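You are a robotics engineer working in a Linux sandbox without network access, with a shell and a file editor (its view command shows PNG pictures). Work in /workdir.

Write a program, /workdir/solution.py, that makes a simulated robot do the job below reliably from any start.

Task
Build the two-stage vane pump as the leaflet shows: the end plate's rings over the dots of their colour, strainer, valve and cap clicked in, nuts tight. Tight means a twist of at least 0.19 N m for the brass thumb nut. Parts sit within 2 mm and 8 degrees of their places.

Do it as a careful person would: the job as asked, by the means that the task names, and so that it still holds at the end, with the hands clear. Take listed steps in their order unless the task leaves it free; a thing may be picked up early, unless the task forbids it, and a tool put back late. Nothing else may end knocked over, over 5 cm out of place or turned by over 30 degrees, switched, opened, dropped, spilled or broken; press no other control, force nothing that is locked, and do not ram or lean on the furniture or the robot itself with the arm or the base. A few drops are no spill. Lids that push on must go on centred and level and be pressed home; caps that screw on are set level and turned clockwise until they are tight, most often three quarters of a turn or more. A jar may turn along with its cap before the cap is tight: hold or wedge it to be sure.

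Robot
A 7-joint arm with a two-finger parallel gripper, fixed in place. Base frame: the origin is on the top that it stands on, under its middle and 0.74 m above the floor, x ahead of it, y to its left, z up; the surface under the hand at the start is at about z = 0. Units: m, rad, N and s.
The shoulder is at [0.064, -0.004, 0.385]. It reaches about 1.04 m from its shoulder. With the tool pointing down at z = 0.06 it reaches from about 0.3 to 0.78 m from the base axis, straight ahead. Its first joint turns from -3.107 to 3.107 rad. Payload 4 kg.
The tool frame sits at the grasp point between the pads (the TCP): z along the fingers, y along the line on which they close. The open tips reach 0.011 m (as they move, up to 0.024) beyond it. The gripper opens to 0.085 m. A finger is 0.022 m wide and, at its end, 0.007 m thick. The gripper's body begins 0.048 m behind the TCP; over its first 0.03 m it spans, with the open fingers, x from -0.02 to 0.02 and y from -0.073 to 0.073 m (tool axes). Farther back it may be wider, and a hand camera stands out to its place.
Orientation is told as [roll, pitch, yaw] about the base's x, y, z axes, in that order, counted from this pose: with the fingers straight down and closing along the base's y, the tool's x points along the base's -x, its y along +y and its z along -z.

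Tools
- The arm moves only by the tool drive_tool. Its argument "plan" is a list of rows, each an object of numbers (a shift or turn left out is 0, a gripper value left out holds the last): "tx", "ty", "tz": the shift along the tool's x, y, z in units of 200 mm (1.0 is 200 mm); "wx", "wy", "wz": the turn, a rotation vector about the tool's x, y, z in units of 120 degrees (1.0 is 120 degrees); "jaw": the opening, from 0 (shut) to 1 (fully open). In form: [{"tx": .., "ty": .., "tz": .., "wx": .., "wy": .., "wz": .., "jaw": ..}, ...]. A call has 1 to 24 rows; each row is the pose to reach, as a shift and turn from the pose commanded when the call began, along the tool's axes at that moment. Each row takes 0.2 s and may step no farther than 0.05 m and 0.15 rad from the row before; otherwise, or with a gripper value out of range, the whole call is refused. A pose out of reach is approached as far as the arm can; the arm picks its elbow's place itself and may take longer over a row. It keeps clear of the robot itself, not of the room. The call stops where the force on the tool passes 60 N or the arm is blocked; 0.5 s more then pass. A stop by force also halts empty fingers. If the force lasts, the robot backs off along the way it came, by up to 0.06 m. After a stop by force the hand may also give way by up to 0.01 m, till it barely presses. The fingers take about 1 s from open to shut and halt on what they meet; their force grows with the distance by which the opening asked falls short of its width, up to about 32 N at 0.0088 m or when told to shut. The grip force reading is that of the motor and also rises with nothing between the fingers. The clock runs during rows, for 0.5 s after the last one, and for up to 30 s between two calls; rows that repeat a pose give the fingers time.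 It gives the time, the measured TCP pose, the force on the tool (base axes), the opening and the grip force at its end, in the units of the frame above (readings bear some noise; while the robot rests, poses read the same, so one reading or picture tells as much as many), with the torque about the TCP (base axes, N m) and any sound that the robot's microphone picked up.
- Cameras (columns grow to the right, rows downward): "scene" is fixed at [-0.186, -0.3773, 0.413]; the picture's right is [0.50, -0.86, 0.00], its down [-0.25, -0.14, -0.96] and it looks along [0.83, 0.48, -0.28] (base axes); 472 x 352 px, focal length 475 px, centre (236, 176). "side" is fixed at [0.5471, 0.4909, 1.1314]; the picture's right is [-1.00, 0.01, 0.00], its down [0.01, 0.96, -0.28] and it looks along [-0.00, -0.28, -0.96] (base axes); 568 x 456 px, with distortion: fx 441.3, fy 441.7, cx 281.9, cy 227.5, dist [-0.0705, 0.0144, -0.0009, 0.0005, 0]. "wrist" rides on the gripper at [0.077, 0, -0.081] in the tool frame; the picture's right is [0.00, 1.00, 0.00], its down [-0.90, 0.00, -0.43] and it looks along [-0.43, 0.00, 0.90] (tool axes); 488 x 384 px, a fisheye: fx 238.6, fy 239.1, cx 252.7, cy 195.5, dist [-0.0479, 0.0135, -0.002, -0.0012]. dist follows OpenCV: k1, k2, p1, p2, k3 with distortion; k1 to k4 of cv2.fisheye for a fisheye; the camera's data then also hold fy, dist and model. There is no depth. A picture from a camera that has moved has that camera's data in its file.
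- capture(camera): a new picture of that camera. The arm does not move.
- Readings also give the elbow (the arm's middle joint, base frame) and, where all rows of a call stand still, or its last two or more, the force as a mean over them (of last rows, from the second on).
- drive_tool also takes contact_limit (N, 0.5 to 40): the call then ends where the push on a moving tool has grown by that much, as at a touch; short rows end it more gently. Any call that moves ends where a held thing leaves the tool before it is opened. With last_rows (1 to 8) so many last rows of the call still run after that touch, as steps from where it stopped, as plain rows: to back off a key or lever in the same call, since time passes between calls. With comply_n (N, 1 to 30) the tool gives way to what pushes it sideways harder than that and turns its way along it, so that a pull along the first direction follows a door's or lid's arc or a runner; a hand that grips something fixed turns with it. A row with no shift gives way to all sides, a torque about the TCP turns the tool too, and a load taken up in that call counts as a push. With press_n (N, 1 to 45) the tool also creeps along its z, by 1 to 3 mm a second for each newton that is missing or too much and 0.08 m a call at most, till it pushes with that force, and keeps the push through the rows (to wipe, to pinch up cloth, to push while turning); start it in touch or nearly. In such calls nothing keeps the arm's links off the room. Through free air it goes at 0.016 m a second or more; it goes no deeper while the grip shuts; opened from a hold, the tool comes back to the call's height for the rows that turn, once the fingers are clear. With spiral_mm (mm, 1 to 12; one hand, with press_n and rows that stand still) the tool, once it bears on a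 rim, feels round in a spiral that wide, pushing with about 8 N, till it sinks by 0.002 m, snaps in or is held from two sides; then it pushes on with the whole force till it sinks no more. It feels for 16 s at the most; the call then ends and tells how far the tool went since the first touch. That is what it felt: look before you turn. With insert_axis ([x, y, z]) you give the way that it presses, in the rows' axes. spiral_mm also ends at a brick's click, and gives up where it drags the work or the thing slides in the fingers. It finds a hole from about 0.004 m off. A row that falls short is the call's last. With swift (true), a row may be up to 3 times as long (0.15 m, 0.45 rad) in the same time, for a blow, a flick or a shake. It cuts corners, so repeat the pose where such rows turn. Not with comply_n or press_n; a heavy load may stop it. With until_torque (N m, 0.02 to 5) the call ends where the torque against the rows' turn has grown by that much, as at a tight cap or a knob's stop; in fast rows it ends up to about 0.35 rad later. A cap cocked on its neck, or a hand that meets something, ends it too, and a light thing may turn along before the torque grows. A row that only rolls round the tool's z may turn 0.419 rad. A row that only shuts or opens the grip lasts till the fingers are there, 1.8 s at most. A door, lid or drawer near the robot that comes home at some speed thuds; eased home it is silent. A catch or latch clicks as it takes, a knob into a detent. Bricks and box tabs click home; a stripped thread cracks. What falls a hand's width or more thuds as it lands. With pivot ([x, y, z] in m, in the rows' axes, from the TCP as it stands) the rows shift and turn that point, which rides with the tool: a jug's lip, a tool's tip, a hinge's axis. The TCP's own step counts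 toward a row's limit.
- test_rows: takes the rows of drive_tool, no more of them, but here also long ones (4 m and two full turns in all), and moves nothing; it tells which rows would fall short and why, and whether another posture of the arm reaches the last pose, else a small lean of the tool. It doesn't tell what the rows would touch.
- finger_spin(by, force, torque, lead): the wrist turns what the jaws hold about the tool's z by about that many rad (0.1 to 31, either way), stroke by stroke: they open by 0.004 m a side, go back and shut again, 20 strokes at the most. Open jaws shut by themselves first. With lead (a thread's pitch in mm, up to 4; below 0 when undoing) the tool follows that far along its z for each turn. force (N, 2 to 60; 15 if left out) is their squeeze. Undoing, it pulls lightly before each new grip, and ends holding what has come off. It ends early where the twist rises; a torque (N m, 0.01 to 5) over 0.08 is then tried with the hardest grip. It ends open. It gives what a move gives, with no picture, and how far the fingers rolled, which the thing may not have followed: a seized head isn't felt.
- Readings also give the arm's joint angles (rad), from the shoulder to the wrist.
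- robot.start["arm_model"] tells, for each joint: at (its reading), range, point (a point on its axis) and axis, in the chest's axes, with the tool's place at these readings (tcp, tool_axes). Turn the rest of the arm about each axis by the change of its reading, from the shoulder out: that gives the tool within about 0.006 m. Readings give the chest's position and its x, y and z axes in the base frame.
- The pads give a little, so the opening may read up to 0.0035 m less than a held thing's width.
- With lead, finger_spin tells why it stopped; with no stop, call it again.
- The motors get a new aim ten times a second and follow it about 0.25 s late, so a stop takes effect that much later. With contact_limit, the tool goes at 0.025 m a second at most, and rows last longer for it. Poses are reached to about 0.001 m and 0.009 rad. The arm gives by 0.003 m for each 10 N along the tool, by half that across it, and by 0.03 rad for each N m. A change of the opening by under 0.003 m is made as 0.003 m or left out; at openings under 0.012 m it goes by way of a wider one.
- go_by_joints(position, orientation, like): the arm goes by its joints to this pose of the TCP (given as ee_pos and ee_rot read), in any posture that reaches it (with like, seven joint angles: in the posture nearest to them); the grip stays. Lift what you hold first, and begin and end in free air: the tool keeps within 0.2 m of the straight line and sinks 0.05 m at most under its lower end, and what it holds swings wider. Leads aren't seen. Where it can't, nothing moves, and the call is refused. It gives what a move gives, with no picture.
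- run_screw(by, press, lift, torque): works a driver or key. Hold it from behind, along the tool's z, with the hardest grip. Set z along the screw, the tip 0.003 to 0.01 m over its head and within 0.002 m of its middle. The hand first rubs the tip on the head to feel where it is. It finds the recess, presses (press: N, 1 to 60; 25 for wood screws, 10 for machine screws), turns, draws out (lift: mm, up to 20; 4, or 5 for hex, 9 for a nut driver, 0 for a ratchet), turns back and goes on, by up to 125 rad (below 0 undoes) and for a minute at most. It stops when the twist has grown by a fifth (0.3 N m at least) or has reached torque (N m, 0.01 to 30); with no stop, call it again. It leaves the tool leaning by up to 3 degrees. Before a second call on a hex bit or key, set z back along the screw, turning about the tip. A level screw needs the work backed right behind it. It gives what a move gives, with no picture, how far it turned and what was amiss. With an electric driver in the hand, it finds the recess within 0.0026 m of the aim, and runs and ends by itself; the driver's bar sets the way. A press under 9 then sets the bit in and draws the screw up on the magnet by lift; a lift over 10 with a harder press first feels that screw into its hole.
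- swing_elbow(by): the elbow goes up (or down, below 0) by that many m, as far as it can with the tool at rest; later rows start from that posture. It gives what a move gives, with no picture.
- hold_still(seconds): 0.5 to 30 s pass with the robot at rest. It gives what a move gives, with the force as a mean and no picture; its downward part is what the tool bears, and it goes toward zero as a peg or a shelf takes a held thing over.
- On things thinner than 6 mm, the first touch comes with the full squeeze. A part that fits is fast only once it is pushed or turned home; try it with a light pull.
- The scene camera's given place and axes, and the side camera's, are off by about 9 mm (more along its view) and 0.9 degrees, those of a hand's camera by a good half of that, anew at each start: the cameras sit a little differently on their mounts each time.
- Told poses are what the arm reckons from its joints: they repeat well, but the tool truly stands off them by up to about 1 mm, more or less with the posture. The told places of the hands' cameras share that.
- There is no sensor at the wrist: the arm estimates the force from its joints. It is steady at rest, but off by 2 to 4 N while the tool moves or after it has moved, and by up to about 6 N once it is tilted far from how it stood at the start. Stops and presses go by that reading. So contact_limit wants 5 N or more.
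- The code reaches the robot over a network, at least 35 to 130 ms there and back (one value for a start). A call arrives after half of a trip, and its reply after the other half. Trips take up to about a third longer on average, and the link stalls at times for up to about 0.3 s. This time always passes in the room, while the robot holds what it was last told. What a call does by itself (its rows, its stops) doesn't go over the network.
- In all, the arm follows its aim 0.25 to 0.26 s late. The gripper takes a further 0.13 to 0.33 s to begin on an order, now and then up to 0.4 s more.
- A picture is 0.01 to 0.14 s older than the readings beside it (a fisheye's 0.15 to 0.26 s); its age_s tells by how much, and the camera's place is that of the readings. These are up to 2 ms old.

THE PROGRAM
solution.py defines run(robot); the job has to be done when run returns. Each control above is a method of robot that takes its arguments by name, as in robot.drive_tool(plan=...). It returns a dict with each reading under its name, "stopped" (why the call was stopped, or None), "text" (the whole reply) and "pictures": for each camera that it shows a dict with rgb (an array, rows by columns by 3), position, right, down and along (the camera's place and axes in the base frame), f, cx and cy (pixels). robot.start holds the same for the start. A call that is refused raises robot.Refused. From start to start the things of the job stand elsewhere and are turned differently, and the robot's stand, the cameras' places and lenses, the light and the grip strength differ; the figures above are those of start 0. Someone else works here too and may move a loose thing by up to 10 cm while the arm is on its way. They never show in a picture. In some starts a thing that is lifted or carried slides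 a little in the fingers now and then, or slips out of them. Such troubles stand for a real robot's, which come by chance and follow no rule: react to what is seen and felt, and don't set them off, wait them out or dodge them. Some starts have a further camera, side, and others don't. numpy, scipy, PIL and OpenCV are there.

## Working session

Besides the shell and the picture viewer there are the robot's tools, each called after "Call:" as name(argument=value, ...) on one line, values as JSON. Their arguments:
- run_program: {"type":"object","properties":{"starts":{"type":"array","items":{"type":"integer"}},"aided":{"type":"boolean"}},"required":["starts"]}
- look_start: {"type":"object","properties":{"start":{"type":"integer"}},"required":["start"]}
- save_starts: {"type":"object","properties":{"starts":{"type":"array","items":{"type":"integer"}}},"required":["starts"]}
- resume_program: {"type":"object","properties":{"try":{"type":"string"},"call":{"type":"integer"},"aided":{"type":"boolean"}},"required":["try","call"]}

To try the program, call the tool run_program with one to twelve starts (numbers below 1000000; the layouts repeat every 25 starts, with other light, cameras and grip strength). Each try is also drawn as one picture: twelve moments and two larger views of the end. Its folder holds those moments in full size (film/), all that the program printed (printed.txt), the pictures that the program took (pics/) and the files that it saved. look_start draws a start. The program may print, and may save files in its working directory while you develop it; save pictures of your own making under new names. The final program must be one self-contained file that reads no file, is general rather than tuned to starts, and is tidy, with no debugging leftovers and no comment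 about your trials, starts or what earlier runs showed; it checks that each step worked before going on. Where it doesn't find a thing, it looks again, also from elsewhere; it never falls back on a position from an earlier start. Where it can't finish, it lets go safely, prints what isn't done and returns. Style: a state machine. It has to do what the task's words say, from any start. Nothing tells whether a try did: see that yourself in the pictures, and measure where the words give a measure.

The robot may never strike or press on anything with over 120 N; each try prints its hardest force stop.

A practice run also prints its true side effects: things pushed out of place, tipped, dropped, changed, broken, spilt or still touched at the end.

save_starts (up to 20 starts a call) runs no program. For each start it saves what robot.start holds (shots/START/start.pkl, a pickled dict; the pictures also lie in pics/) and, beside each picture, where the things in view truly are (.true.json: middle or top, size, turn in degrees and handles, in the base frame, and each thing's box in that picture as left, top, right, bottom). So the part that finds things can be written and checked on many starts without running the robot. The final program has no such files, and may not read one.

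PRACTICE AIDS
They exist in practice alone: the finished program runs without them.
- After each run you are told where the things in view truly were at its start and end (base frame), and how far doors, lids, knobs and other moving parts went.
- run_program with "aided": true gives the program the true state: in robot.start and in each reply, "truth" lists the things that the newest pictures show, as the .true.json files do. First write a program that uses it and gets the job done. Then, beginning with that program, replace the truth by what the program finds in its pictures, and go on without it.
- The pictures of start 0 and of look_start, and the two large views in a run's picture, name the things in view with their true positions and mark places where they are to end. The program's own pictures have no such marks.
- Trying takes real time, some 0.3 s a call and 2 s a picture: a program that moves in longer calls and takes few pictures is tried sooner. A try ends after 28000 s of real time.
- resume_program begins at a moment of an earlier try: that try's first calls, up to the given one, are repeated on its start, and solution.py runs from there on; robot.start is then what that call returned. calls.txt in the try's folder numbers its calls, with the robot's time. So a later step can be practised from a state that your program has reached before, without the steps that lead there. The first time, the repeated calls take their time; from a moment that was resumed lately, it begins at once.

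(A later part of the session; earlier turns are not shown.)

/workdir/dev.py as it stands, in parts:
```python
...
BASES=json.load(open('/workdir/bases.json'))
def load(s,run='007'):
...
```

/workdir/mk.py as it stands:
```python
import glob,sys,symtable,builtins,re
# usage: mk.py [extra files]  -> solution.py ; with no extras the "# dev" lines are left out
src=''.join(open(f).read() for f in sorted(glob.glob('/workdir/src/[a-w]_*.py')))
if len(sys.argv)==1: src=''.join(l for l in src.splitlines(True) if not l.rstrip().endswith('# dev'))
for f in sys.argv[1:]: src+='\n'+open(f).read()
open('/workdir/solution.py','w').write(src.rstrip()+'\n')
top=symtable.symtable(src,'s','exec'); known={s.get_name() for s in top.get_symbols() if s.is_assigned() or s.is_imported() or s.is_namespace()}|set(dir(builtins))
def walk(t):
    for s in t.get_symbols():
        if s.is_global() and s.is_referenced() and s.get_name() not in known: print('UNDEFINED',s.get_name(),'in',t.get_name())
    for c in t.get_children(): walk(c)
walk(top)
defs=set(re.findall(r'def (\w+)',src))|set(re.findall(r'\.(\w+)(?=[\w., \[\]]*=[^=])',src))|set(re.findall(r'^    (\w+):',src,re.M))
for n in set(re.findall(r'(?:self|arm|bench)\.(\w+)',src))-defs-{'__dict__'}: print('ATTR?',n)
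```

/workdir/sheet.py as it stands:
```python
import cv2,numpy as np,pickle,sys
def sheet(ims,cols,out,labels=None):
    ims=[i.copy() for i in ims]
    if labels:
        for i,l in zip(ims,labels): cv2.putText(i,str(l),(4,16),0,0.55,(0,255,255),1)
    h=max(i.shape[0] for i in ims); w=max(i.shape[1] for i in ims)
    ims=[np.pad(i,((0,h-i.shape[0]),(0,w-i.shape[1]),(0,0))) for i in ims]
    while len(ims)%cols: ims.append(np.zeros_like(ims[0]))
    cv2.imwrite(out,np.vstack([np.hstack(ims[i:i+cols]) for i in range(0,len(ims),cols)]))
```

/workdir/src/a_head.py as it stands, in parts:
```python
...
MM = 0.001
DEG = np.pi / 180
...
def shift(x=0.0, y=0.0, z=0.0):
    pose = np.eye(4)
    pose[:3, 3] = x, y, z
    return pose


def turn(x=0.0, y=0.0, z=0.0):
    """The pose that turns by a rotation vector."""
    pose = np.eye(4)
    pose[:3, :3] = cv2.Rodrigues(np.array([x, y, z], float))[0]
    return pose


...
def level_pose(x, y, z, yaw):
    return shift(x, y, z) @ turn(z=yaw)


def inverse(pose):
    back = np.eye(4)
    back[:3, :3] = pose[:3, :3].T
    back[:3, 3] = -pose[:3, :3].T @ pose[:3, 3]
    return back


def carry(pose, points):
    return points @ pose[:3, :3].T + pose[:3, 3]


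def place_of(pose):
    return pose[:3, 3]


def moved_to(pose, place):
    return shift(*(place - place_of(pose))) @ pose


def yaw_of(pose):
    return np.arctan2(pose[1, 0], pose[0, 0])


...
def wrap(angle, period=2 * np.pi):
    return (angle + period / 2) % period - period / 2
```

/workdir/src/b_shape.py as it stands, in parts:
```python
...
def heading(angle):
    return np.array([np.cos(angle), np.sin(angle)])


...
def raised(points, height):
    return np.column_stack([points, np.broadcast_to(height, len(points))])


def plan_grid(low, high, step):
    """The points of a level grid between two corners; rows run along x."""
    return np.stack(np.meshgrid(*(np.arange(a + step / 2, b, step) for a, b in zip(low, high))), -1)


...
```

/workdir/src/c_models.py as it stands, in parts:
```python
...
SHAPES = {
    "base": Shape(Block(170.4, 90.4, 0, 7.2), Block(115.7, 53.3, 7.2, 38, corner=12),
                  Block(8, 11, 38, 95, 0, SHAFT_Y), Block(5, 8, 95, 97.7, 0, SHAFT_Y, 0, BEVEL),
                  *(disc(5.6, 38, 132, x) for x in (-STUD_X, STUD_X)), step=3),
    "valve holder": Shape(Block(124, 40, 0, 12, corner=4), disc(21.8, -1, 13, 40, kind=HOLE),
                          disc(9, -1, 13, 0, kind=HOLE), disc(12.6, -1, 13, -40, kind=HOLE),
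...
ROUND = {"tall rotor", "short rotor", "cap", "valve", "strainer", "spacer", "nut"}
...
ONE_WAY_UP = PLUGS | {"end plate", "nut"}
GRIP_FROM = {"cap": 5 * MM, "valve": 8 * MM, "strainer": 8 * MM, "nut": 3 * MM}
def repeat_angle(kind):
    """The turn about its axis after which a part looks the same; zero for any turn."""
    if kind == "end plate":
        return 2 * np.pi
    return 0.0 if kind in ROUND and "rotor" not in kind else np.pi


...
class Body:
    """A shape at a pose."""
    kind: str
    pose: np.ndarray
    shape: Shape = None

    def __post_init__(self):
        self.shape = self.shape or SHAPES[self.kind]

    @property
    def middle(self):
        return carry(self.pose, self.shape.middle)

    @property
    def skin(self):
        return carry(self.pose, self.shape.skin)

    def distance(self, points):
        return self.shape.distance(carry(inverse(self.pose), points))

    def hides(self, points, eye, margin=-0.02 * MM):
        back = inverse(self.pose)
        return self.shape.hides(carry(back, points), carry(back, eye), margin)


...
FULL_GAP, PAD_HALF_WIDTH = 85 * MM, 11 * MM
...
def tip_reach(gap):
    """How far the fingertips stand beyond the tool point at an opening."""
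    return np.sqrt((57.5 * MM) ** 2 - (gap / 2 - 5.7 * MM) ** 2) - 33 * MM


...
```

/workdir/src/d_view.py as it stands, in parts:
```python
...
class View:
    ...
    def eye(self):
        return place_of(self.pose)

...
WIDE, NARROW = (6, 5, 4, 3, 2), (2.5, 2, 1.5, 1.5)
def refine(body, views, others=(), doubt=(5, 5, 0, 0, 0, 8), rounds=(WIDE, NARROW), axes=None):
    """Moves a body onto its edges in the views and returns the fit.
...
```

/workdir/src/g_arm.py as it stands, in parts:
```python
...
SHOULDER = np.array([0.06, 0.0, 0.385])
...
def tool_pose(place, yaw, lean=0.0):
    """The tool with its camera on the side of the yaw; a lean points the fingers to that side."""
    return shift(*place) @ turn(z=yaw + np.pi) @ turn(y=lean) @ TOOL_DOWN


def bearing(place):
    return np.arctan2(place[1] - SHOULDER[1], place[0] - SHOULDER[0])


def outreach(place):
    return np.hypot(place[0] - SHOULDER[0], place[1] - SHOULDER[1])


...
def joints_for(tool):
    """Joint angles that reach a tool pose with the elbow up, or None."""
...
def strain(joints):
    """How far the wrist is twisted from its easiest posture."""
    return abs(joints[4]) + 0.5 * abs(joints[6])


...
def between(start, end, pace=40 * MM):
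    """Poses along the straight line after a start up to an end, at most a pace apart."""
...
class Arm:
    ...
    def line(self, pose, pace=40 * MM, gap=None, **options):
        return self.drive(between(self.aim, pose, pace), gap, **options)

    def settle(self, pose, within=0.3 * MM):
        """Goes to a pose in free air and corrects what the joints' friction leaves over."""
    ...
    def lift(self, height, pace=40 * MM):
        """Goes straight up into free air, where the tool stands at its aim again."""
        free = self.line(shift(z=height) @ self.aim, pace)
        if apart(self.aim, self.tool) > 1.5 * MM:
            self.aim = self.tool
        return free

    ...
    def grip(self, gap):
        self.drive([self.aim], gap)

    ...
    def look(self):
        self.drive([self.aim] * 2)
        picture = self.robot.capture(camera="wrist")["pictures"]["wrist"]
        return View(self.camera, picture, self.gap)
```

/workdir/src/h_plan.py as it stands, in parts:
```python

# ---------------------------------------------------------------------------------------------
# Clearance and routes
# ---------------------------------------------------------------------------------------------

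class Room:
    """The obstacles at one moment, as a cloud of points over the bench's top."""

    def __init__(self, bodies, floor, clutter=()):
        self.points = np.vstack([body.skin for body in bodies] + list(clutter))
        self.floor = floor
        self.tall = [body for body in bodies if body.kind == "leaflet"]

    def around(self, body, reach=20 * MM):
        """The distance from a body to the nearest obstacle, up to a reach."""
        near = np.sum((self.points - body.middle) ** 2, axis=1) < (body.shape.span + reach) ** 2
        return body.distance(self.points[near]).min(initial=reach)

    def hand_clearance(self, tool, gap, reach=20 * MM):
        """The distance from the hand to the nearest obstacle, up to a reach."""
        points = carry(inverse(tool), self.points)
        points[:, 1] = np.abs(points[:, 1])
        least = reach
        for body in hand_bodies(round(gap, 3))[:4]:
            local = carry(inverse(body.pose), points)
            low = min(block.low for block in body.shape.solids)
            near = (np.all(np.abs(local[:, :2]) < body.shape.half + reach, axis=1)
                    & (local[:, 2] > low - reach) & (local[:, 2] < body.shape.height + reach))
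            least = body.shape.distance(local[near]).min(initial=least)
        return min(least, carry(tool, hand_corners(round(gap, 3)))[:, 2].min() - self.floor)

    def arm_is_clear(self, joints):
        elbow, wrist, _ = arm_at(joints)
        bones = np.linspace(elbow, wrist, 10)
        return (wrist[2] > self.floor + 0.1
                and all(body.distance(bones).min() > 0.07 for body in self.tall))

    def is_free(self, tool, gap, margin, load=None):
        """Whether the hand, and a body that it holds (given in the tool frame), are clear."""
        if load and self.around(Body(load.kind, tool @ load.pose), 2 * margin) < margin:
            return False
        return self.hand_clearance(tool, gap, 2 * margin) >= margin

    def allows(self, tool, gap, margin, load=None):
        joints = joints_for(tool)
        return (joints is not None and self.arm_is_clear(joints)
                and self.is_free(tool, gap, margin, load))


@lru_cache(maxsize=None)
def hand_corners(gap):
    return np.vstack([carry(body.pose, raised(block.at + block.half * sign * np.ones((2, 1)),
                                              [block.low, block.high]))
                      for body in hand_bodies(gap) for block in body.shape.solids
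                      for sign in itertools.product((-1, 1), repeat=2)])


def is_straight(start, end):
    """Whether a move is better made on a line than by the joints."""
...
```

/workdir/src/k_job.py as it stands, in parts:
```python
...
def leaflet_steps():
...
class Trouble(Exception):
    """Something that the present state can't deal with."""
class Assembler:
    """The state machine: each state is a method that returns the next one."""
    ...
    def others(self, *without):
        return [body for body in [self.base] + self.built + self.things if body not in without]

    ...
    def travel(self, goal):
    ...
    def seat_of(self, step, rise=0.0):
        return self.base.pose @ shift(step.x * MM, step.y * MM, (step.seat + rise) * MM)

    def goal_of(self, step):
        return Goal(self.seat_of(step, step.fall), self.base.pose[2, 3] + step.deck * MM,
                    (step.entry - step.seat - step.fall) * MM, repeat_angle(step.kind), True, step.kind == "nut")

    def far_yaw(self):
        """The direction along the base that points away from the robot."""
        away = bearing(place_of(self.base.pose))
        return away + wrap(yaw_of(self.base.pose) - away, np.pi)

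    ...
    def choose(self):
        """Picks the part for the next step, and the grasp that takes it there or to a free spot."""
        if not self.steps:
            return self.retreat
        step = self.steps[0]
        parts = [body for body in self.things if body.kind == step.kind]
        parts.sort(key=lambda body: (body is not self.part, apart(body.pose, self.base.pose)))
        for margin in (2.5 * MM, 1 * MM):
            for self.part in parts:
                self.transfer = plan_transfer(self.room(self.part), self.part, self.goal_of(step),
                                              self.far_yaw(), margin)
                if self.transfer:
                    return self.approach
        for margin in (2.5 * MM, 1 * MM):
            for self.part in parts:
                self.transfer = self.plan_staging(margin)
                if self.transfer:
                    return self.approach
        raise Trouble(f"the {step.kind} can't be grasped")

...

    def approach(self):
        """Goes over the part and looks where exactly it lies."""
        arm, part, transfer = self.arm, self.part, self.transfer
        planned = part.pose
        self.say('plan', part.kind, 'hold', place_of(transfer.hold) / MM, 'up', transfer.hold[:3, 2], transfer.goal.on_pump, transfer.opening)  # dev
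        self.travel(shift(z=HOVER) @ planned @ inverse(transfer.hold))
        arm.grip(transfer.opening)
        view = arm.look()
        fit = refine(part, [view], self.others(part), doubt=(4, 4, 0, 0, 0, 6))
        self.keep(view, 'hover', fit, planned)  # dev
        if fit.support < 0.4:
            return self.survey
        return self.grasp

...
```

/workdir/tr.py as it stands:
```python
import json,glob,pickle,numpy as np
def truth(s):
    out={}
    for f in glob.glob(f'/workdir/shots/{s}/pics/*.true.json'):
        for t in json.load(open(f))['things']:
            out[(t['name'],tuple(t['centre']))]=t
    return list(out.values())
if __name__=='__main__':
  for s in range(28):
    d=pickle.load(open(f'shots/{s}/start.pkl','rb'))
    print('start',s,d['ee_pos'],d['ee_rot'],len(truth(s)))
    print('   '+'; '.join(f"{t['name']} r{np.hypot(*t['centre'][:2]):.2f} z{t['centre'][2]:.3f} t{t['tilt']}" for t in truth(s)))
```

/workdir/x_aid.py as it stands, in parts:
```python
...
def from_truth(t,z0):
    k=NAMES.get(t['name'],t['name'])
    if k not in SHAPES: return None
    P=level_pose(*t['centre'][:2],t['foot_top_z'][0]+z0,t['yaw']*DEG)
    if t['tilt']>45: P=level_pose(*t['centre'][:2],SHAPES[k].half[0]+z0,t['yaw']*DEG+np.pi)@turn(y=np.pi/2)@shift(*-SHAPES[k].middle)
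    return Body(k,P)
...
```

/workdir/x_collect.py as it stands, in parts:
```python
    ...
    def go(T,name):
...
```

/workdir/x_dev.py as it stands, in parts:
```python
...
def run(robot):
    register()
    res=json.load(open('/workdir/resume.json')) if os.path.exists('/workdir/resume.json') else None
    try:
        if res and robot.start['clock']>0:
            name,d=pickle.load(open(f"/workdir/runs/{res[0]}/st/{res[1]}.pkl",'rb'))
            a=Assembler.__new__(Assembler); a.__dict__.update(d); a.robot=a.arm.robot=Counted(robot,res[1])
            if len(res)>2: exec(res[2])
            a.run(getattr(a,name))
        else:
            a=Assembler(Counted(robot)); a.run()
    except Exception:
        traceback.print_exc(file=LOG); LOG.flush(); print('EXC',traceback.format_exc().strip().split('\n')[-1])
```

```bash
cd /workdir && python3 - <<'E'
p='src/h_plan.py'; s=open(p).read()
a=s.index("# ---------------------------------------------------------------------------------------------\n# Grasps")
s=s[:a]+'''# ---------------------------------------------------------------------------------------------
# Grasps
# ---------------------------------------------------------------------------------------------

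HOVER = 55 * MM            # the hand stands so far over a grasp while it looks
TIP_CLEAR = 1.2 * MM       # the fingertips keep so far over what a part rests on
MARGINS = (2.5 * MM, 1 * MM)
LEANS = np.array([0, 10, -10, 20, -20, 30, -30, 38, -38, 45, -45, 52, -52, 60, -60]) * DEG
TURNS = np.arange(24) * 15 * DEG
STANDING, LYING, INVERTED = "standing", "lying", "inverted"


@dataclass
class Goal:
    """Where a held part is let go.

    On its way down the part meets its guide when it is a stroke above that pose.  The fingers
    stay above the deck.  The pose may be turned by multiples of the repeat angle (0: by any).
    """
    pose: np.ndarray
    deck: float
    stroke: float = 0.0
    repeat: float = 0.0
    lean: float = 62 * DEG      # the most that the hand may lean there
    on_pump: bool = False
    spun: bool = False          # the part must lie on the tool's axis


@dataclass
class Transfer:
    """A way to take a part and put it down: hold is the part's pose in the tool frame."""
    source: np.ndarray
    hold: np.ndarray
    width: float
    opening: float
    target: np.ndarray
    goal: Goal


@dataclass
class Drag:
    """A way to draw a stator nearer with the shut fingers in its bore."""
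    hook: np.ndarray            # the tool's pose in the bore, relative to the stator's place
    way: np.ndarray


def attitude(part):
    if abs(part.pose[2, 2]) < 0.7:
        return LYING
    return INVERTED if part.kind in ONE_WAY_UP and part.pose[2, 2] < 0 else STANDING


def is_askew(part):
    upright = np.abs(part.pose[2, :3])
    if part.kind in ROUND:
        upright = np.array([np.hypot(*upright[:2]), upright[2]])
    return upright.max() < np.cos(4 * DEG)


def resting(kind, pose, spot):
    """The pose, turned like the one given, of a part whose middle is over a spot that it rests on."""
    body = Body(kind, pose)
    return shift(*spot[:2] - body.middle[:2], spot[2] - body.bottom) @ pose


def flipped(kind, pose):
    return pose @ shift(z=SHAPES[kind].height) @ turn(x=np.pi)


def closings(part):
    """The tool yaws at which level jaws fit a part, each with the part's width there."""
    axes, size = part.pose[:3, :3], np.append(2 * part.shape.half, part.shape.height)
    yaws = np.arctan2(axes[1], axes[0])
    if part.kind in ROUND and abs(axes[2, 2]) > 0.85:
        return [(yaws[2 if is_askew(part) else 0] + angle, size[0]) for angle in TURNS]
    if part.kind in ROUND:
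        return [(yaws[2] + k * np.pi / 2, size[2 * (k % 2)]) for k in range(4)]
    return [(yaws[k] + angle, size[k])
            for k in range(3) if abs(axes[2, k]) < 0.3 and size[k] < FULL_GAP - 15 * MM
            for angle in (-np.pi / 2, np.pi / 2)]


def grip_zone(kind, endwise):
    """Points of a part that the pads ought to cover."""
    shape = SHAPES[kind]
    half = np.minimum(shape.half, 4 * MM) * (endwise or kind not in ROUND)
    heights = np.linspace(0 if endwise else GRIP_FROM.get(kind, 0), shape.height, 30)
    return np.array(list(itertools.product(*(np.linspace(-h, h, 3) for h in half), heights)))


def holds(part, tool, width, target, goal):
    """Holds with the tool turned as given, those that cover most of the grip zone first."""
    zone = grip_zone(part.kind, abs(tool[:3, 1] @ part.pose[:3, 2]) > 0.7)
    centred = inverse(moved_to(tool, carry(part.pose, zone.mean(axis=0)))) @ part.pose
    zone, tip = carry(centred, zone), tip_reach(width)
    sides = np.array([0] if goal.spun else [0, -2, 2, -4, 4, -6, 6, -8, 8]) * MM
    depths = np.arange(-12, 20, 0.5) * MM
    side, depth = np.meshgrid(sides, depths, indexing="ij")
    cover = np.mean((np.abs(zone[:, 0] - side[..., None]) < PAD_HALF_WIDTH - 1.5 * MM)
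                    & (zone[:, 2] < depth[..., None]) & (zone[:, 2] > depth[..., None] - 24 * MM), 2)
    for pose, level in ((part.pose, part.bottom), (target, goal.deck)):
        up = (pose @ inverse(centred))[2]
        lowest = up[3] + up[0] * side + up[2] * depth - abs(up[0]) * PAD_HALF_WIDTH
        cover[lowest < level + TIP_CLEAR] = 0
    found = []
    for row, side in zip(cover, sides):
        best = row.argmax()
        found += [(row[k] - 15 * abs(side), shift(-side, 0, tip - depths[k]) @ centred)
                  for k in range(best, max(best - 20, -1), -6) if row[k] > max(0.25, 0.4 * row[best])]
    return [hold for _, hold in sorted(found, key=lambda f: -f[0])[:12]]


def turnings(part, goal, reference):
    """The ways to turn a part into a goal's attitude about the jaws' line, the easiest first.

    Each is the tool's pose at the part, the part's width, the part and its pose at the goal.
    At the goal the camera is best on the side of the reference yaw.
    """
    found = []
    poses = [part.pose] + ([] if part.kind in ONE_WAY_UP else [flipped(part.kind, part.pose)])
    for (yaw, width), lean in itertools.product(closings(part), LEANS):
        tool = tool_pose(part.middle, yaw, lean) @ shift(z=-15 * MM)
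        joints = joints_for(tool)
        if joints is None:
            continue
        for pose in poses:
            up = tool[:3, :3].T @ pose[:3, :3] @ goal.pose[2, :3]
            last_lean = np.arctan2(up[0], -up[2])
            if abs(up[1]) > 0.3 or abs(last_lean) > goal.lean:
                continue
            first = tool_pose((0, 0, 0), reference, last_lean) @ inverse(tool) @ pose
            first = yaw_of(first @ inverse(goal.pose))
            for angle in TURNS:
                miss = wrap(first + angle, goal.repeat) if goal.repeat else 0.0
                if abs(miss) <= 7.5 * DEG:
                    cost = (abs(lean) + abs(last_lean) + 0.5 * (lean ** 2 + last_lean ** 2)
                            + 3 * abs(up[1]) + 0.1 * strain(joints)
                            + 0.5 * abs(wrap(angle, np.pi)) + 0.05 * abs(wrap(angle)))
                    found.append((cost, tool, width, pose, first + angle - miss))
    middle = carry(goal.pose, part.shape.middle)
    for _, tool, width, pose, spin in sorted(found, key=lambda f: f[0]):
        target = shift(*middle) @ turn(z=spin) @ shift(*-middle) @ goal.pose
        yield tool, width, Body(part.kind, pose), target


def plan_transfer(room, part, goal, reference, margin):
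    """The easiest grasp that has room both at the part and at the goal, or None."""
    blocked, tries = set(), 0
    for tool, width, held, target in turnings(part, goal, reference):
        if tool.tobytes() in blocked or joints_for(target @ inverse(held.pose) @ tool) is None:
            continue
        blocked.add(tool.tobytes())
        for hold in holds(held, tool, width, target, goal):
            for opening in (width + 18 * MM, width + 8 * MM):
                if room.has_shaft(held.pose @ inverse(hold), (opening, width), HOVER, margin):
                    blocked.discard(tool.tobytes())
                    if room.has_shaft(target @ inverse(hold), (width + 8 * MM, width),
                                      goal.stroke + 30 * MM, margin):
                        return Transfer(held.pose, hold, width, opening, target, goal)
                    break
        tries += 1
        if tries > 60:
            break
    return None


def free_spots(room, part, base, count=5):
    """Spots within easy reach where a part can be put down, the best first."""
    spots = plan_grid((-0.36, -0.16), (0.36, 0.14), 20 * MM).reshape(-1, 2)
    spots = carry(base.pose, raised(spots, 0.0))
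    spots[:, 2] = room.floor
    free = cKDTree(room.points[:, :2]).query(spots[:, :2])[0] - part.shape.radius
    reach = np.linalg.norm(spots[:, :2] - SHOULDER[:2], axis=1)
    cost = (4 * np.maximum(0.07 - free, 0) + 2 * np.maximum(np.abs(reach - 0.52) - 0.08, 0)
            + 0.1 * np.linalg.norm(spots - part.middle, axis=1))
    chosen = []
    for index in np.argsort(cost):
        if (len(chosen) < count and free[index] > 15 * MM
                and all(np.linalg.norm(spots[index] - other) > 50 * MM for other in chosen)):
            chosen.append(spots[index])
    return chosen


def staging_goals(room, part, base):
    """Goals on the bench that stand a part up, and then those that lay it down well aligned."""
    spots = free_spots(room, part, base)
    if attitude(part) != INVERTED:
        for spot in spots:
            yield Goal(shift(*spot), room.floor)
    if attitude(part) != STANDING:
        for spot, angle in itertools.product(spots, (0, 45 * DEG, -45 * DEG)):
            pose = part.pose if attitude(part) == LYING else turn(y=-np.pi / 2)
            pose = turn(z=bearing(spot) + angle - np.arctan2(-pose[1, 2], -pose[0, 2])) @ pose
            yield Goal(resting(part.kind, pose, spot), room.floor, repeat=2 * np.pi)


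def drags(room, part):
    """The ways to draw a stator that stands far off towards the robot, the longest first."""
    away, bore = bearing(part.middle), np.append(part.middle[:2], part.bottom)
    for lean in LEANS[LEANS >= 0]:
        low_corner = np.array([PAD_HALF_WIDTH, 0, tip_reach(0.0)])
        hook = tool_pose((0, 0, part.shape.height - 13 * MM), away, lean) @ shift(*-low_corner)
        hook = shift(*heading(away) * (13 * MM * np.tan(lean) - 12 * MM)) @ hook
        if room.has_shaft(shift(*bore) @ hook, (0.0,), HOVER, MARGINS[0]):
            break
    else:
        return
    for length, angle in itertools.product(np.arange(0.24, 0.03, -0.03), (0, 15, -15, 30, -30, 45, -45)):
        way = np.append(-length * heading(away + angle * DEG), 0)
        shifts = between(np.eye(4), shift(*way), 10 * MM)
        if outreach(bore + way) > 0.62 and all(
                room.around(Body(part.kind, step @ part.pose)) > 8 * MM
                and room.allows(step @ shift(*bore) @ hook, 0.0, MARGINS[0]) for step in shifts):
            yield Drag(hook, way)
'''
s=s.replace('''                and self.is_free(tool, gap, margin, load))

''','''                and self.is_free(tool, gap, margin, load))

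    def has_shaft(self, tool, gaps, height, margin):
        """Whether the hand can go straight up from a pose at each of some openings."""
        key = (tool.round(4).tobytes(), gaps, height, margin)
        if key not in self.shafts:
            rises = (max(margin - TIP_CLEAR + 0.3 * MM, 0), height, *np.arange(10 * MM, height, 15 * MM))
            self.shafts[key] = all(self.allows(shift(z=rise) @ tool, gap, margin)
                                   for rise in rises for gap in gaps)
        return self.shafts[key]

''',1)
s=s.replace("        self.floor = floor\n","        self.floor, self.shafts = floor, {}\n")
open(p,'w').write(s)
p='src/c_models.py'; s=open(p).read()
s=s.replace('''    def distance(self, points):
        return self.shape.distance(carry''','''    @property
    def bottom(self):
        return self.skin[:, 2].min()

    def distance(self, points):
        return self.shape.distance(carry''')
open(p,'w').write(s)
p='src/k_job.py'; s=open(p).read()
a=s.index("        for margin in (2.5 * MM, 1 * MM):\n            for self.part in parts:\n                self.transfer = plan_transfer"); b=s.index("    def approach(self)")
s=s[:a]+'''        for margin, self.part in itertools.product(MARGINS, parts):
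            room = self.room(self.part)
            self.transfer = self.plan(room, self.part, margin, stages=2)
            if self.transfer:
                self.part.pose = self.transfer.source
                return self.approach
            if "stator" in step.kind and attitude(self.part) == STANDING:
                for self.pull in drags(room, self.part):
                    drawn = Body(step.kind, shift(*self.pull.way) @ self.part.pose)
                    if self.plan(room, drawn, margin, stages=1):
                        return self.drag
        raise Trouble(f"the {step.kind} can't be grasped")

    def plan(self, room, part, margin, stages):
        """The first of the transfers that bring a part to its seat by way of so many stages."""
        transfer = None
        if not is_askew(part):
            transfer = plan_transfer(room, part, self.goal_of(self.steps[0]), self.far_yaw(), margin)
        if transfer or not stages:
            return transfer
        for goal in staging_goals(room, part, self.base):
            transfer = plan_transfer(room, part, goal, bearing(place_of(goal.pose)), margin)
            if transfer:
                staged = Body(part.kind, transfer.target)
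                if self.plan(room, staged, margin, 0 if attitude(staged) == STANDING else stages - 1):
                    return transfer
        return None

    def drag(self):
        """Hooks the shut fingers into a stator's bore and draws it within reach."""
        arm, part, pull = self.arm, self.part, self.pull

        def hook():
            return shift(*part.middle[:2], part.bottom) @ pull.hook

        self.travel(shift(z=HOVER) @ hook())
        view = arm.look()
        fit = refine(part, [view], self.others(part), doubt=(4, 4, 0, 0, 0, 6))
        self.keep(view, 'hook', fit, part.pose)  # dev
        arm.grip(0.0)
        arm.settle(shift(z=20 * MM) @ hook(), within=1 * MM)
        if not arm.line(hook(), pace=5 * MM, contact_limit=8):
            raise Trouble("the fingers met something")
        slack = 7 * MM * pull.way / np.linalg.norm(pull.way)
        arm.line(shift(*pull.way + slack) @ arm.aim, pace=5 * MM, contact_limit=20)
        self.say('drawn', arm.reply['stopped'], arm.force)  # dev
        arm.line(shift(*-slack) @ arm.aim)
        part.pose = expected = shift(*(place_of(arm.aim) - place_of(hook()))) @ part.pose
        arm.lift(HOVER)
        arm.grip(FULL_GAP)
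        view = arm.look()
        fit = refine(part, [view], self.others(part), doubt=(6, 6, 0, 0, 0, 15), rounds=((12, 10, 8), WIDE, NARROW))
        self.keep(view, 'drawn', fit, expected)  # dev
        return self.choose

'''+s[b:]
s=s.replace('''repeat_angle(step.kind), True, step.kind == "nut")''','''repeat_angle(step.kind),
                    lean=(2 if spun else 32) * DEG, on_pump=True, spun=spun)''').replace('''    def goal_of(self, step):
''','''    def goal_of(self, step):
        spun = step.kind == "nut"
''').replace("fall=12","fall=15")
open(p,'w').write(s)
E
cat > t15.py <<'E'
from dev import *
exec(open('x_aid.py').read())
def test(s,verbose):
    a=Assembler.__new__(Assembler); a.stand=Body('robot stand',np.eye(4)); a.base=Body('base',level_pose(*BASES[str(s)][:2],0,BASES[str(s)][2])); a.built=[]; a.steps=leaflet_steps(); a.part=None
    a.things=[Body('leaflet',a.base.pose@shift(-0.04,0.19,0)@turn(x=-29.6*DEG))]+[b for b in (from_truth(t,0) for t in truth(s)) if b]
    a.say=print; out=[]; n=0
    while a.steps:
        t0=time.time(); st=a.steps[0]; n+=1
        if not any(b.kind==st.kind for b in a.things): a.steps.pop(0); n=0; continue
        try:
            if n>4: raise Trouble('LOOP '+st.kind)
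            nxt=a.choose()
        except Trouble as e: out.append(f'!!{e} {time.time()-t0:.0f}s'); a.steps.pop(0); n=0; continue
        p=a.part; dt=time.time()-t0; dt=f' ({dt:.0f}s)' if dt>2 else ''
        if nxt==a.drag: out.append(f'{p.kind} r{outreach(p.middle):.2f} drag {np.linalg.norm(a.pull.way):.2f} lean {np.arcsin(a.pull.hook[2,0])/DEG:.0f}{dt}'); p.pose=shift(*a.pull.way)@p.pose; continue
        tr=a.transfer; T=p.pose@inverse(tr.hold); U=tr.target@inverse(tr.hold); l1,l2=np.arcsin(T[2,0])/DEG,np.arcsin(U[2,0])/DEG
        if verbose: print(p.kind,tr.goal.on_pump,'r %.2f'%outreach(p.middle),'hold',place_of(tr.hold)/MM,'lean %.0f %.0f'%(l1,l2),'yaw %.0f'%(wrap(yaw_of(U)-a.far_yaw())/DEG),joints_for(T),dt)
        if not tr.goal.on_pump or abs(l1)>1 or dt: out.append(f"{p.kind} r{outreach(p.middle):.2f} {'D' if tr.goal.on_pump else attitude(Body(p.kind,tr.target))[0].upper()} {l1:.0f}/{l2:.0f}{dt}")
        p.pose=tr.target
        if tr.goal.on_pump: p.pose=shift(z=-st.fall*MM)@p.pose; a.things.remove(p); a.built.append(p); a.steps.pop(0); n=0
    print(s,'; '.join(out),flush=True)
for s in sys.argv[1:]: test(int(s),len(sys.argv)==2)
E
timeout 300 python3 t15.py 19 2>&1 | cut -c1-200 | head -30
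```

```text
tall rotor True r 0.62 hold [ 0.    0.   28.91] lean -0 -0 yaw -0 [0.64 1.17 0.   1.13 0.   0.84 0.83] 
tall stator True r 0.50 hold [ 0.    0.   25.45] lean -0 -0 yaw 0 [0.12 1.   0.   1.65 0.   0.49 1.23] 
tall vane True r 0.49 hold [-4.    0.   41.41] lean -0 -0 yaw -0 [0.62 0.94 0.   1.69 0.   0.51 0.06] 
tall vane True r 0.52 hold [ 4.    0.   41.41] lean -0 -0 yaw -0 [0.62 0.97 0.   1.61 0.   0.57 0.06] 
middle plate True r 0.25 hold [-4.69  0.   22.89] lean 10 10 yaw -0 [-0.17  0.89  0.    2.41 -1.23 -0.15 -0.96] 
short rotor True r 0.36 hold [ 0.    0.   24.91] lean -0 -0 yaw -0 [0.44 0.9  0.   2.15 0.   0.1  1.85] 
short stator True r 0.68 hold [ 0.    0.   21.95] lean -0 -0 yaw -0 [ 0.27  1.32  0.    0.78  0.    1.04 -1.04] 
short vane True r 0.43 hold [-2.    0.   33.91] lean -0 -0 yaw -0 [-0.13  0.91  0.    1.92 -0.    0.31 -0.76] 
short vane True r 0.52 hold [ 2.    0.   33.91] lean -0 -0 yaw -0 [ 0.76  1.    0.    1.6   0.    0.54 -0.06] 
end plate True r 0.34 hold [ 0.    0.   21.95] lean -0 -0 yaw 0 [-0.46  0.87  0.    2.23  0.    0.05  1.25] 
cap True r 0.45 hold [ 0.    0.   30.48] lean -0 -0 yaw 0 [-0.2   0.94  0.    1.84  0.    0.36  0.24] 
valve False r 0.36 hold [15.    0.   23.93] lean -0 -0 yaw 7 [-0.16  0.88  0.    2.14 -0.    0.13 -1.95]  (3s)
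valve False r 0.53 hold [ 1.5   0.   31.92] lean 60 -30 yaw -38 [-0.41  1.32  0.    1.9   1.3  -1.07  0.08] 
valve True r 0.53 hold [ 0.    0.   33.93] lean -0 -0 yaw 0 [0.15 1.01 0.   1.55 0.   0.57 0.  ] 
strainer False r 0.40 hold [-7.82  0.   30.67] lean -38 52 yaw -8 [-0.06  1.26  0.    1.19 -0.03  1.35 -0.03] 
strainer True r 0.53 hold [ 0.    0.   33.94] lean -0 -0 yaw -0 [ 0.15  1.01  0.    1.55  0.    0.57 -0.  ] 
spacer True r 0.40 hold [ 0.    0.   25.99] lean -0 -0 yaw -0 [-0.56  0.91  0.    2.01  0.    0.22 -0.22] 
spacer True r 0.34 hold [ 0.    0.   25.99] lean -0 -0 yaw -0 [-1.03  0.89  0.    2.2   0.    0.05  0.02] 
nut True r 0.32 hold [ 0.    0.   27.12] lean -0 -0 yaw 0 [-0.76  0.89  0.    2.27  0.   -0.02  0.13] 
19 middle plate r0.25 D 10/10; valve r0.36 L -0/-0 (3s); valve r0.53 S 60/-30; strainer r0.40 S -38/52
```

```bash
cd /workdir && (timeout 550 python3 t15.py 0 1 2 3 4 5 6 7 8 9 10 11 12 > /tmp/a.txt 2>&1 & timeout 550 python3 t15.py 13 14 15 16 17 18 20 21 22 23 24 > /tmp/b.txt 2>&1; wait); cat /tmp/a.txt /tmp/b.txt | sed 's/short /s/g; s/tall /t/g; s/-0\b/0/g; s/strainer/str/g; s/middle /m/g' | cut -c1-420 | head -40
```

```text
0 tstator r0.81 S 30/30; srotor r0.75 D 10/10; !!the sstator can't be grasped 0s; valve r0.44 S 45/-45; str r0.35 D 60/-30; nut r0.24 S -10/-10
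1 tstator r0.80 D 20/20; tvane r0.74 D 10/10; !!the sstator can't be grasped 0s; cap r0.52 D -10/-10 (2s); valve r0.15 S -45/45; str r0.44 L 0/0; str r0.55 D 60/-30; nut r0.21 S -10/-10; nut r0.26 S 0/0
2 sstator r0.74 D 10/10; cap r0.36 S -38/52; valve r0.43 D 60/-30; str r0.53 D 60/-30; nut r0.22 S -10/-10
3 trotor r0.81 D 30/30 (7s); !!the sstator can't be grasped 0s; valve r0.47 S -30/60; str r0.61 S -30/60; spacer r0.48 D -10/-10 (4s); nut r0.24 S -10/-10
4 !!the sstator can't be grasped 0s; valve r0.51 S -38/52; str r0.37 D 60/-30
5 valve r0.31 D 60/-30; str r0.43 D 60/-30; spacer r0.19 D -20/-20 (5s); !!the spacer can't be grasped 9s; nut r0.19 S -20/-20
6 sstator r0.75 D 10/10; valve r0.58 D 60/-30; str r0.63 D 60/-30
7 srotor r0.77 D 10/10; sstator r0.84 D 20/20; valve r0.20 L -10/-10; valve r0.44 L 0/0; valve r0.44 L 0/0; valve r0.44 L 0/0; !!LOOP valve 0s; str r0.43 L 0/0 (3s); str r0.45 L 0/0 (3s); str r0.45 L 0/0 (2s); str r0.45 L 0/0 (2s); !!LOOP str 0s; nut r0.24 S -10/-10
8 !!the srotor can't be grasped 4s; sstator r0.81 D 30/30; valve r0.53 S -30/60; str r0.50 D 60/-30; spacer r0.22 D -10/-10
9 tvane r0.75 D 10/10; srotor r0.84 D 20/20; !!the sstator can't be grasped 0s; svane r0.77 D 10/10; valve r0.32 S -45/45; str r0.38 D 60/-30; spacer r0.55 D -10/-10
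10 tvane r0.73 D 10/10; srotor r0.91 S 38/38; sstator r0.83 D 20/20; svane r0.84 S 30/30; valve r0.54 L 0/0; valve r0.49 S 45/-45; str r0.31 S -45/45; spacer r0.25 D -10/-10
11 tstator r0.73 D 10/10; tvane r0.74 S 10/10; srotor r0.85 D 30/30 (2s); sstator r0.85 D 30/30; cap r0.19 D -20/-20; valve r0.51 S -38/52; str r0.66 L 0/0; str r0.48 S 38/-52
12 trotor r0.81 D 30/30 (7s); !!the sstator can't be grasped 0s; valve r0.64 D 60/-30; str r0.66 D 60/-30; nut r0.23 S 10/10
13 sstator r0.75 D 10/10; cap r0.38 L 0/0 (2s); cap r0.58 L 0/0; cap r0.58 L 0/0; cap r0.58 L 0/0; !!LOOP cap 0s; valve r0.12 L 30/30 (3s); valve r0.45 L 0/0 (2s); valve r0.45 L 0/0 (2s); valve r0.45 L 0/0 (2s); !!LOOP valve 0s; str r0.29 D 60/-30; spacer r0.21 D -10/-10
14 srotor r0.86 D 30/30 (2s); cap r0.41 L 10/10 (3s); cap r0.44 L 0/0 (2s); cap r0.44 L 0/0 (2s); cap r0.44 L 0/0 (2s); !!LOOP cap 0s; valve r0.56 D 60/-30; str r0.31 D 60/-30
15 srotor r0.87 D 30/30; sstator r0.82 D 20/20; valve r0.64 S -30/60; str r0.50 L 0/0; str r0.50 S 52/-38; spacer r0.23 D -10/-10; spacer r0.19 D -20/-20
16 tvane r0.73 D 10/10; srotor r0.77 D 10/10; !!the sstator can't be grasped 0s; valve r0.54 D 60/-30; str r0.48 L 0/0 (3s); str r0.46 L 0/0 (3s); str r0.46 L 0/0 (3s); str r0.46 L 0/0 (3s); !!LOOP str 0s; spacer r0.25 D -10/-10 (5s); !!the spacer can't be grasped 10s
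17 !!the sstator can't be grasped 0s; valve r0.38 L 0/0 (2s); valve r0.46 L 0/0 (2s); valve r0.46 L 0/0 (2s); valve r0.46 L 0/0 (2s); !!LOOP valve 0s; str r0.61 S 38/-52; spacer r0.18 D -20/-20
18 !!the trotor can't be grasped 7s; srotor r0.79 D 20/20; sstator r0.73 D 10/10; !!the svane can't be grasped 5s; valve r0.38 D 60/-30; str r0.50 S -45/45; spacer r0.20 D -10/-10; spacer r0.21 D -10/-10
20 tstator r0.82 S 38/38; srotor r0.80 D 20/20; cap r0.52 S -30/60; valve r0.26 D 60/-30; str r0.48 D 60/-30; spacer r0.22 D -10/-10
21 srotor r0.79 D 20/20; sstator r0.90 S 38/38; valve r0.34 S -45/45; str r0.25 D 60/-30; nut r0.26 S 0/0; nut r0.17 S -20/-20
22 srotor r0.75 D 10/10; sstator r0.83 D 30/30; svane r0.45 S -10/-10; valve r0.49 S -30/60; str r0.46 D 60/-30; nut r0.17 S -20/-20
23 trotor r0.74 D 10/10; tstator r0.87 S -45/-45; !!the sstator can't be grasped 1s; valve r0.54 L 0/0; valve r0.50 D 60/-30; str r0.67 L 0/0; str r0.60 D 60/-30; spacer r0.23 D -10/-10; nut r0.25 S -10/-10
24 sstator r0.75 D 10/10; valve r0.42 D 60/-30; str r0.53 D 60/-30; spacer r0.13 D -30/-30 (5s); spacer r0.45 S -10/-10 (10s)
```

```bash
cd /workdir && python3 - <<'E'
p='src/k_job.py'; s=open(p).read()
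s=s.replace('''            self.transfer = self.plan(room, self.part, margin, stages=2)
''','''            self.transfer = self.plan(room, self.part, margin)
''').replace("self.plan(room, drawn, margin, stages=1)","self.plan(room, drawn, margin)")
a=s.index("    def plan(self"); b=s.index("    def drag(self)")
s=s[:a]+'''    def plan(self, room, part, margin, relay=True):
        """The first of the transfers that bring a part to its seat, or None.

        A part that can't go there as it lies is stood up on the bench.  If that fails too, and
        it may be laid anew, it is first laid down where it can be stood up.
        """
        if attitude(part) == STANDING and not is_askew(part):
            transfer = plan_transfer(room, part, self.goal_of(self.steps[0]), self.far_yaw(), margin)
            if transfer:
                return transfer
        for goal in staging_goals(room, part, self.base, relay):
            transfer = plan_transfer(room, part, goal, bearing(place_of(goal.pose)), margin)
            if transfer and self.leads_on(room, Body(part.kind, transfer.target), margin):
                return transfer
        return None

    def leads_on(self, room, part, margin):
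        if attitude(part) == STANDING:
            return plan_transfer(room, part, self.goal_of(self.steps[0]), self.far_yaw(), margin)
        return self.plan(room, part, margin, relay=False)

'''+s[b:]
open(p,'w').write(s)
p='src/h_plan.py'; s=open(p).read()
s=s.replace("def staging_goals(room, part, base):","def staging_goals(room, part, base, relay):").replace("    if attitude(part) != STANDING:\n        for spot, angle","    if attitude(part) != STANDING and relay:\n        for spot, angle")
s=s.replace("itertools.product(spots, (0, 45 * DEG, -45 * DEG))","itertools.product(spots, np.array([0, 45, -45, 90, -90]) * DEG)")
open(p,'w').write(s)
E
cat > t16.py <<'E'
from dev import *
exec(open('x_aid.py').read())
def setup(s,upto):
    a=Assembler.__new__(Assembler); a.stand=Body('robot stand',np.eye(4)); a.base=Body('base',level_pose(*BASES[str(s)][:2],0,BASES[str(s)][2])); a.built=[]; a.steps=leaflet_steps(); a.part=None
    a.things=[Body('leaflet',a.base.pose@shift(-0.04,0.19,0)@turn(x=-29.6*DEG))]+[b for b in (from_truth(t,0) for t in truth(s)) if b]
    for i in range(upto):
        st=a.steps.pop(0); a.built.append(Body(st.kind,a.seat_of(st)))
        for b in a.things:
            if b.kind==st.kind: a.things.remove(b); break
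    return a
if __name__=='__main__':
  for s,k in ((18,0),(8,5),(18,7),(5,13),(16,13),(0,6),(4,6)):
    a=setup(s,k); 
    for p in [b for b in a.things if b.kind==a.steps[0].kind]:
        near=sorted((round(1e3*b.distance(p.skin).min()),b.kind) for b in a.others(p))[:3]
        print(s,p.kind,'r %.2f'%outreach(p.middle),carry(inverse(a.base.pose),p.middle)/MM,attitude(p),'yaw-bearing %.0f'%(wrap(yaw_of(p.pose)-bearing(p.middle),np.pi)/DEG),near)
  room=a.room(p); away=bearing(p.middle); bore=np.append(p.middle[:2],p.bottom)
  for lean in LEANS[LEANS>=0]:
        hook = tool_pose((0, 0, p.shape.height - 13 * MM), away, lean) @ shift(*-np.array([PAD_HALF_WIDTH, 0, tip_reach(0.0)]))
        T=shift(*bore)@hook; print(lean/DEG,joints_for(T) is not None,room.hand_clearance(T,0.0))
E
timeout 100 python3 t16.py 2>&1 | cut -c1-200 | head -30
```

```text
18 tall rotor r 0.85 [-307.75  273.75   14.7 ] standing yaw-bearing 12 [(64, 'leaflet'), (152, 'short stator'), (169, 'short vane')]
8 short rotor r 0.89 [-294.76  208.56    8.7 ] standing yaw-bearing 47 [(27, 'leaflet'), (89, 'short stator'), (248, 'base')]
18 short vane r 0.66 [-133.68  192.59    8.5 ] standing yaw-bearing -1 [(-1, 'leaflet'), (144, 'strainer'), (150, 'base')]
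18 short vane r 0.35 [ 54.44 -99.39   8.5 ] standing yaw-bearing -41 [(49, 'base'), (51, 'cap'), (71, 'tall stator')]
5 spacer r 0.48 [ 95.43 192.36   8.  ] standing yaw-bearing 82 [(-1, 'leaflet'), (122, 'nut'), (141, 'base')]
5 spacer r 0.19 [316.62 -23.49   8.  ] standing yaw-bearing 4 [(46, 'nut'), (224, 'base'), (253, 'leaflet')]
16 spacer r 0.25 [313.98   0.1    8.  ] standing yaw-bearing 74 [(213, 'spacer'), (222, 'base'), (232, 'leaflet')]
16 spacer r 0.42 [86.98 -0.44  8.  ] standing yaw-bearing 61 [(-4, 'base'), (31, 'tall stator'), (56, 'middle plate')]
0 short stator r 0.90 [-367.39  188.65    9.  ] standing yaw-bearing 66 [(61, 'leaflet'), (276, 'base'), (310, 'spacer')]
4 short stator r 0.83 [-430.11  -86.74    9.  ] standing yaw-bearing 71 [(272, 'leaflet'), (299, 'base'), (329, 'tall stator')]
0.0 False 0.005000000000000001
10.0 False 0.0011797400913275378
20.0 True -0.0025244431531647044
29.999999999999996 True -0.0059999999999999915
38.0 True -0.008544552457164473
45.0 True -0.010556349186104035
52.0 True -0.01233623657934787
59.99999999999999 True -0.014052558883257637
```

```bash
cd /workdir && sed -i 's/low_corner = np.array(\[PAD_HALF_WIDTH/low_corner = np.array([-PAD_HALF_WIDTH/' src/h_plan.py && (timeout 250 python3 t15.py 0 1 3 4 7 9 > /tmp/a.txt 2>&1 & timeout 250 python3 t15.py 12 13 14 17 23 24 > /tmp/b.txt 2>&1; wait); cat /tmp/a.txt /tmp/b.txt | sed 's/short /s/g; s/tall /t/g; s/-0\b/0/g; s/strainer/str/g; s/middle /m/g' | cut -c1-420 | head -40
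python3 - <<'E'
import json
json.dump(["011_start19",256,"a.base.pose=a.base.pose@shift(z=-1.6*MM); a.steps=leaflet_steps()[10:]; a.robot.n=255; a.robot.limit=500\nfor b in a.things: b.pose=shift(z=-1.3*MM)@b.pose"],open('/workdir/resume.json','w'))
E
sed -i 's/a.run(getattr(a,name))/a.run(getattr(a,res[3] if len(res)>3 else name))/' x_dev.py; python3 -c "
import json; r=json.load(open('/workdir/resume.json')); json.dump(r+['choose'],open('/workdir/resume.json','w'))"; python3 mk.py x_tab.py x_dev.py x_aid.py
cat > lg.sh <<'E'
#!/bin/bash
# usage: lg.sh run [from-line] [count] [width]
sed -e 's/stopped in row [0-9]*: the force on the tool changed by as much as was asked; the commanded pose now lies on the row.s line, as far along as the tool got/TOUCH/g' -e 's/; the commanded pose is now the measured one//' -e 's/  */ /g' /workdir/runs/$1*/log.txt | grep -v -e '] route' -e '^\(approach\|grasp\|bring\|insert\|check\|set_down\) ' | tail -n +${2:-1} | head -${3:-70} | cut -c1-${4:-230}
E
chmod +x lg.sh
```

```text
0 tstator r0.81 S 30/30; srotor r0.75 D 10/10; sstator r0.90 drag 0.24 lean 38; valve r0.44 S 45/-45; str r0.35 S 60/-30; nut r0.24 S -10/-10
1 tstator r0.80 D 20/20; tvane r0.74 D 10/10; sstator r0.87 drag 0.24 lean 30; cap r0.52 D -10/-10 (2s); valve r0.15 S -45/45; str r0.44 L 0/0; str r0.55 S 60/-30; nut r0.21 S -10/-10; nut r0.26 S 0/0
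3 trotor r0.81 D 30/30 (8s); sstator r0.87 drag 0.24 lean 30; valve r0.47 S -30/60; str r0.61 S -30/60; spacer r0.48 D -10/-10 (4s); nut r0.24 S -10/-10
4 sstator r0.83 drag 0.24 lean 20; valve r0.51 S -38/52; str r0.37 S 60/-30
7 srotor r0.77 D 10/10; sstator r0.84 D 20/20; valve r0.20 L -10/-10 (3s); valve r0.44 S 60/-30; str r0.43 L 0/0 (3s); str r0.45 S 45/-45; nut r0.24 S -10/-10
9 tvane r0.75 D 10/10; srotor r0.84 D 20/20; sstator r0.89 drag 0.24 lean 38; svane r0.77 D 10/10; valve r0.32 S -45/45; str r0.38 S 60/-30; spacer r0.55 D -10/-10 (2s)
12 trotor r0.81 D 30/30 (7s); !!the sstator can't be grasped 0s; valve r0.64 S -45/45; str r0.66 S 45/-45; nut r0.23 S 10/10
13 sstator r0.75 D 10/10; cap r0.38 L 0/0 (3s); cap r0.58 S -52/38; valve r0.12 L -30/-30 (3s); valve r0.45 S 45/-45; str r0.29 S 52/-38; spacer r0.21 D -10/-10
14 srotor r0.86 D 30/30 (2s); cap r0.41 L 0/0 (4s); cap r0.44 S -38/52; valve r0.56 S 60/-30; str r0.31 S 60/-30
17 sstator r0.78 drag 0.24 lean 10; valve r0.38 L 0/0 (2s); valve r0.46 S 45/-45; str r0.61 S 38/-52; spacer r0.18 D -20/-20
23 trotor r0.74 D 10/10; tstator r0.87 S -45/-45; !!the sstator can't be grasped 1s; valve r0.54 L 0/0; valve r0.50 S 60/-30; str r0.67 L 0/0; str r0.60 S 45/-45; spacer r0.23 D -10/-10; nut r0.25 S -10/-10
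24 sstator r0.75 D 10/10; valve r0.42 S 45/-45; str r0.53 S 45/-45; spacer r0.13 D -30/-30 (6s); spacer r0.45 S -10/-10 (11s)
ATTR? pull
```

Call:
resume_program(try="011_start19", call=255, aided=true)

```text
start 19: the program ran to its end; ended at 476 s after 54 calls; force stops 0; side effects: vane valve is still touched; picture: runs/014_start19/film.png
truly, at the start (base frame, m): tall stator middle [0.56, 0.058, 0.015], turned 77.0 degrees; tall rotor middle [0.559, 0.372, 0.015], turned 84.0 degrees; tall vane middle [0.482, 0.303, 0.023], turned -141.0 degrees; tall vane middle [0.458, 0.284, 0.023], turned -141.0 degrees; middle plate middle [0.297, -0.085, 0.016], turned -135.0 degrees; short stator middle [0.715, 0.18, 0.009], turned 136.0 degrees; short rotor middle [0.385, 0.153, 0.009], turned -49.0 degrees; short vane middle [0.483, -0.052, 0.009], turned -51.0 degrees; short vane middle [0.435, 0.356, 0.009], turned -140.0 degrees; end plate middle [0.361, -0.149, 0.017], turned -135.0 degrees; steel spacer middle [0.4, -0.215, 0.008], turned -180.0 degrees; steel spacer middle [0.237, -0.295, 0.008], turned 17.0 degrees; inlet strainer middle [0.456, -0.017, 0.009], turned 174.0 degrees; exhaust valve middle [0.417, -0.063, 0.009], turned -121.0 degrees; shaft cap middle [0.502, -0.09, 0.009], turned 2.0 degrees; brass thumb nut middle [0.293, -0.22, 0.007], turned 144.0 degrees
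truly, at the end (base frame, m): tall stator middle [0.417, 0.064, 0.053], turned 46.0 degrees; tall vane middle [0.48, 0.305, 0.023], turned -141.0 degrees; tall vane middle [0.457, 0.286, 0.023], turned -141.0 degrees; middle plate middle [0.417, 0.064, 0.072], turned 44.0 degrees; short stator middle [0.417, 0.064, 0.085], turned -135.0 degrees; short rotor middle [0.415, 0.065, 0.085], turned -136.0 degrees; end plate middle [0.417, 0.064, 0.099], turned -135.0 degrees; steel spacer middle [0.4, -0.215, 0.008], turned -180.0 degrees; steel spacer middle [0.237, -0.295, 0.008], turned 17.0 degrees; inlet strainer middle [0.456, -0.017, 0.009], turned 174.0 degrees; exhaust valve middle [0.585, 0.08, 0.064], turned 143.0 degrees; shaft cap middle [0.417, 0.064, 0.108], turned 45.0 degrees; brass thumb nut middle [0.293, -0.22, 0.007], turned 144.0 degrees; brass thumb nut middle [0.213, -0.215, 0.007], turned -128.0 degrees; pump leaflet middle [0.647, -0.151, 0.133], turned -135.0 degrees; vane holder middle [0.447, 0.275, 0.007], turned -141.0 degrees
EXC <run_path>.Trouble: there is no free way
```

```bash
cd /workdir && ./lg.sh 014 1 90 330
```

```text
choose [255 402s real 0 cpu 1] cap
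 [255 402s] plan cap hold [ 0. 0. 30.48] up [-0. 0. -1.] True 0.044800000000000006
 [260 397s] hover cap sup 0.72 n 189 [-1.01 0.06 0. ] [ 0. 0. -0.]
 [263 402s] gripped 0.027 29.0 [ 0.38 0.23 30.61] [-1. 1.4 0. ]
 [269 408s] hand cap sup 0.62 n 162 [ 0.09 -0.03 -0.98] [ 0.04 -0.22 0. ]
 [271 410s] settled [-0.09 -0.26 8.22] [-0.32 -0.06 -0.31] [-1.3 -0.1 -0.5]
 [272 411s] down [-0.09 -0.82 0.62] [-0.9 -0.4 -0.3] TOUCH TOUCH
 [273 412s] press [ 0.22 -0.41 -1.78] [-7.1 -1.7 29.4] heard: snap
 [279 419s] seat cap sup 0.69 n 189 [-0.41 0.1 0.47] [ 0. 0. -0.]
choose [279 419s real 25 cpu 1] valve
 [279 419s] plan valve hold [15. -0. 23.93] up [-1. 0. 0.] False 0.0349
 [284 432s] hover valve sup 0.71 n 135 [-0. 0.25 0.37] [ 0.95 0. -0. ]
 [287 436s] gripped 0.016 29.5 [15.03 -0.06 23.79] [-1.8 -1.8 0.9]
 [292 447s] hand valve sup 0.61 n 90 [0.45 0. 0.25] [ 0. -0.34 0. ]
choose [296 452s real 39 cpu 2] valve
 [296 452s] plan valve hold [ 1.5 0. 31.92] up [-0.5 0. -0.87] False 0.0349
 [302 468s] hover valve sup 0.82 n 122 [-0. -0.87 0.15] [ 0.39 0. -0. ]
 [307 474s] gripped 0.016 28.7 [ 1.15 -0.46 31.87] [ 1.2 -0.8 -1.5]
Traceback (most recent call last):
 File "solution.py", line 1463, in run
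 a.run(getattr(a,res[3] if len(res)>3 else name))
 ~~~~~^^^^^^^^^^^^^^^^^^^^^^^^^^^^^^^^^^^^^^^^^^^
 File "solution.py", line 1165, in run
 state = state()
 File "solution.py", line 1335, in bring
 self.travel(self.tool_at(goal.stroke + 20 * MM))
 ~~~~~~~~~~~^^^^^^^^^^^^^^^^^^^^^^^^^^^^^^^^^^^^^
 File "solution.py", line 1191, in travel
 raise Trouble("there is no free way")
<run_path>.Trouble: there is no free way
```

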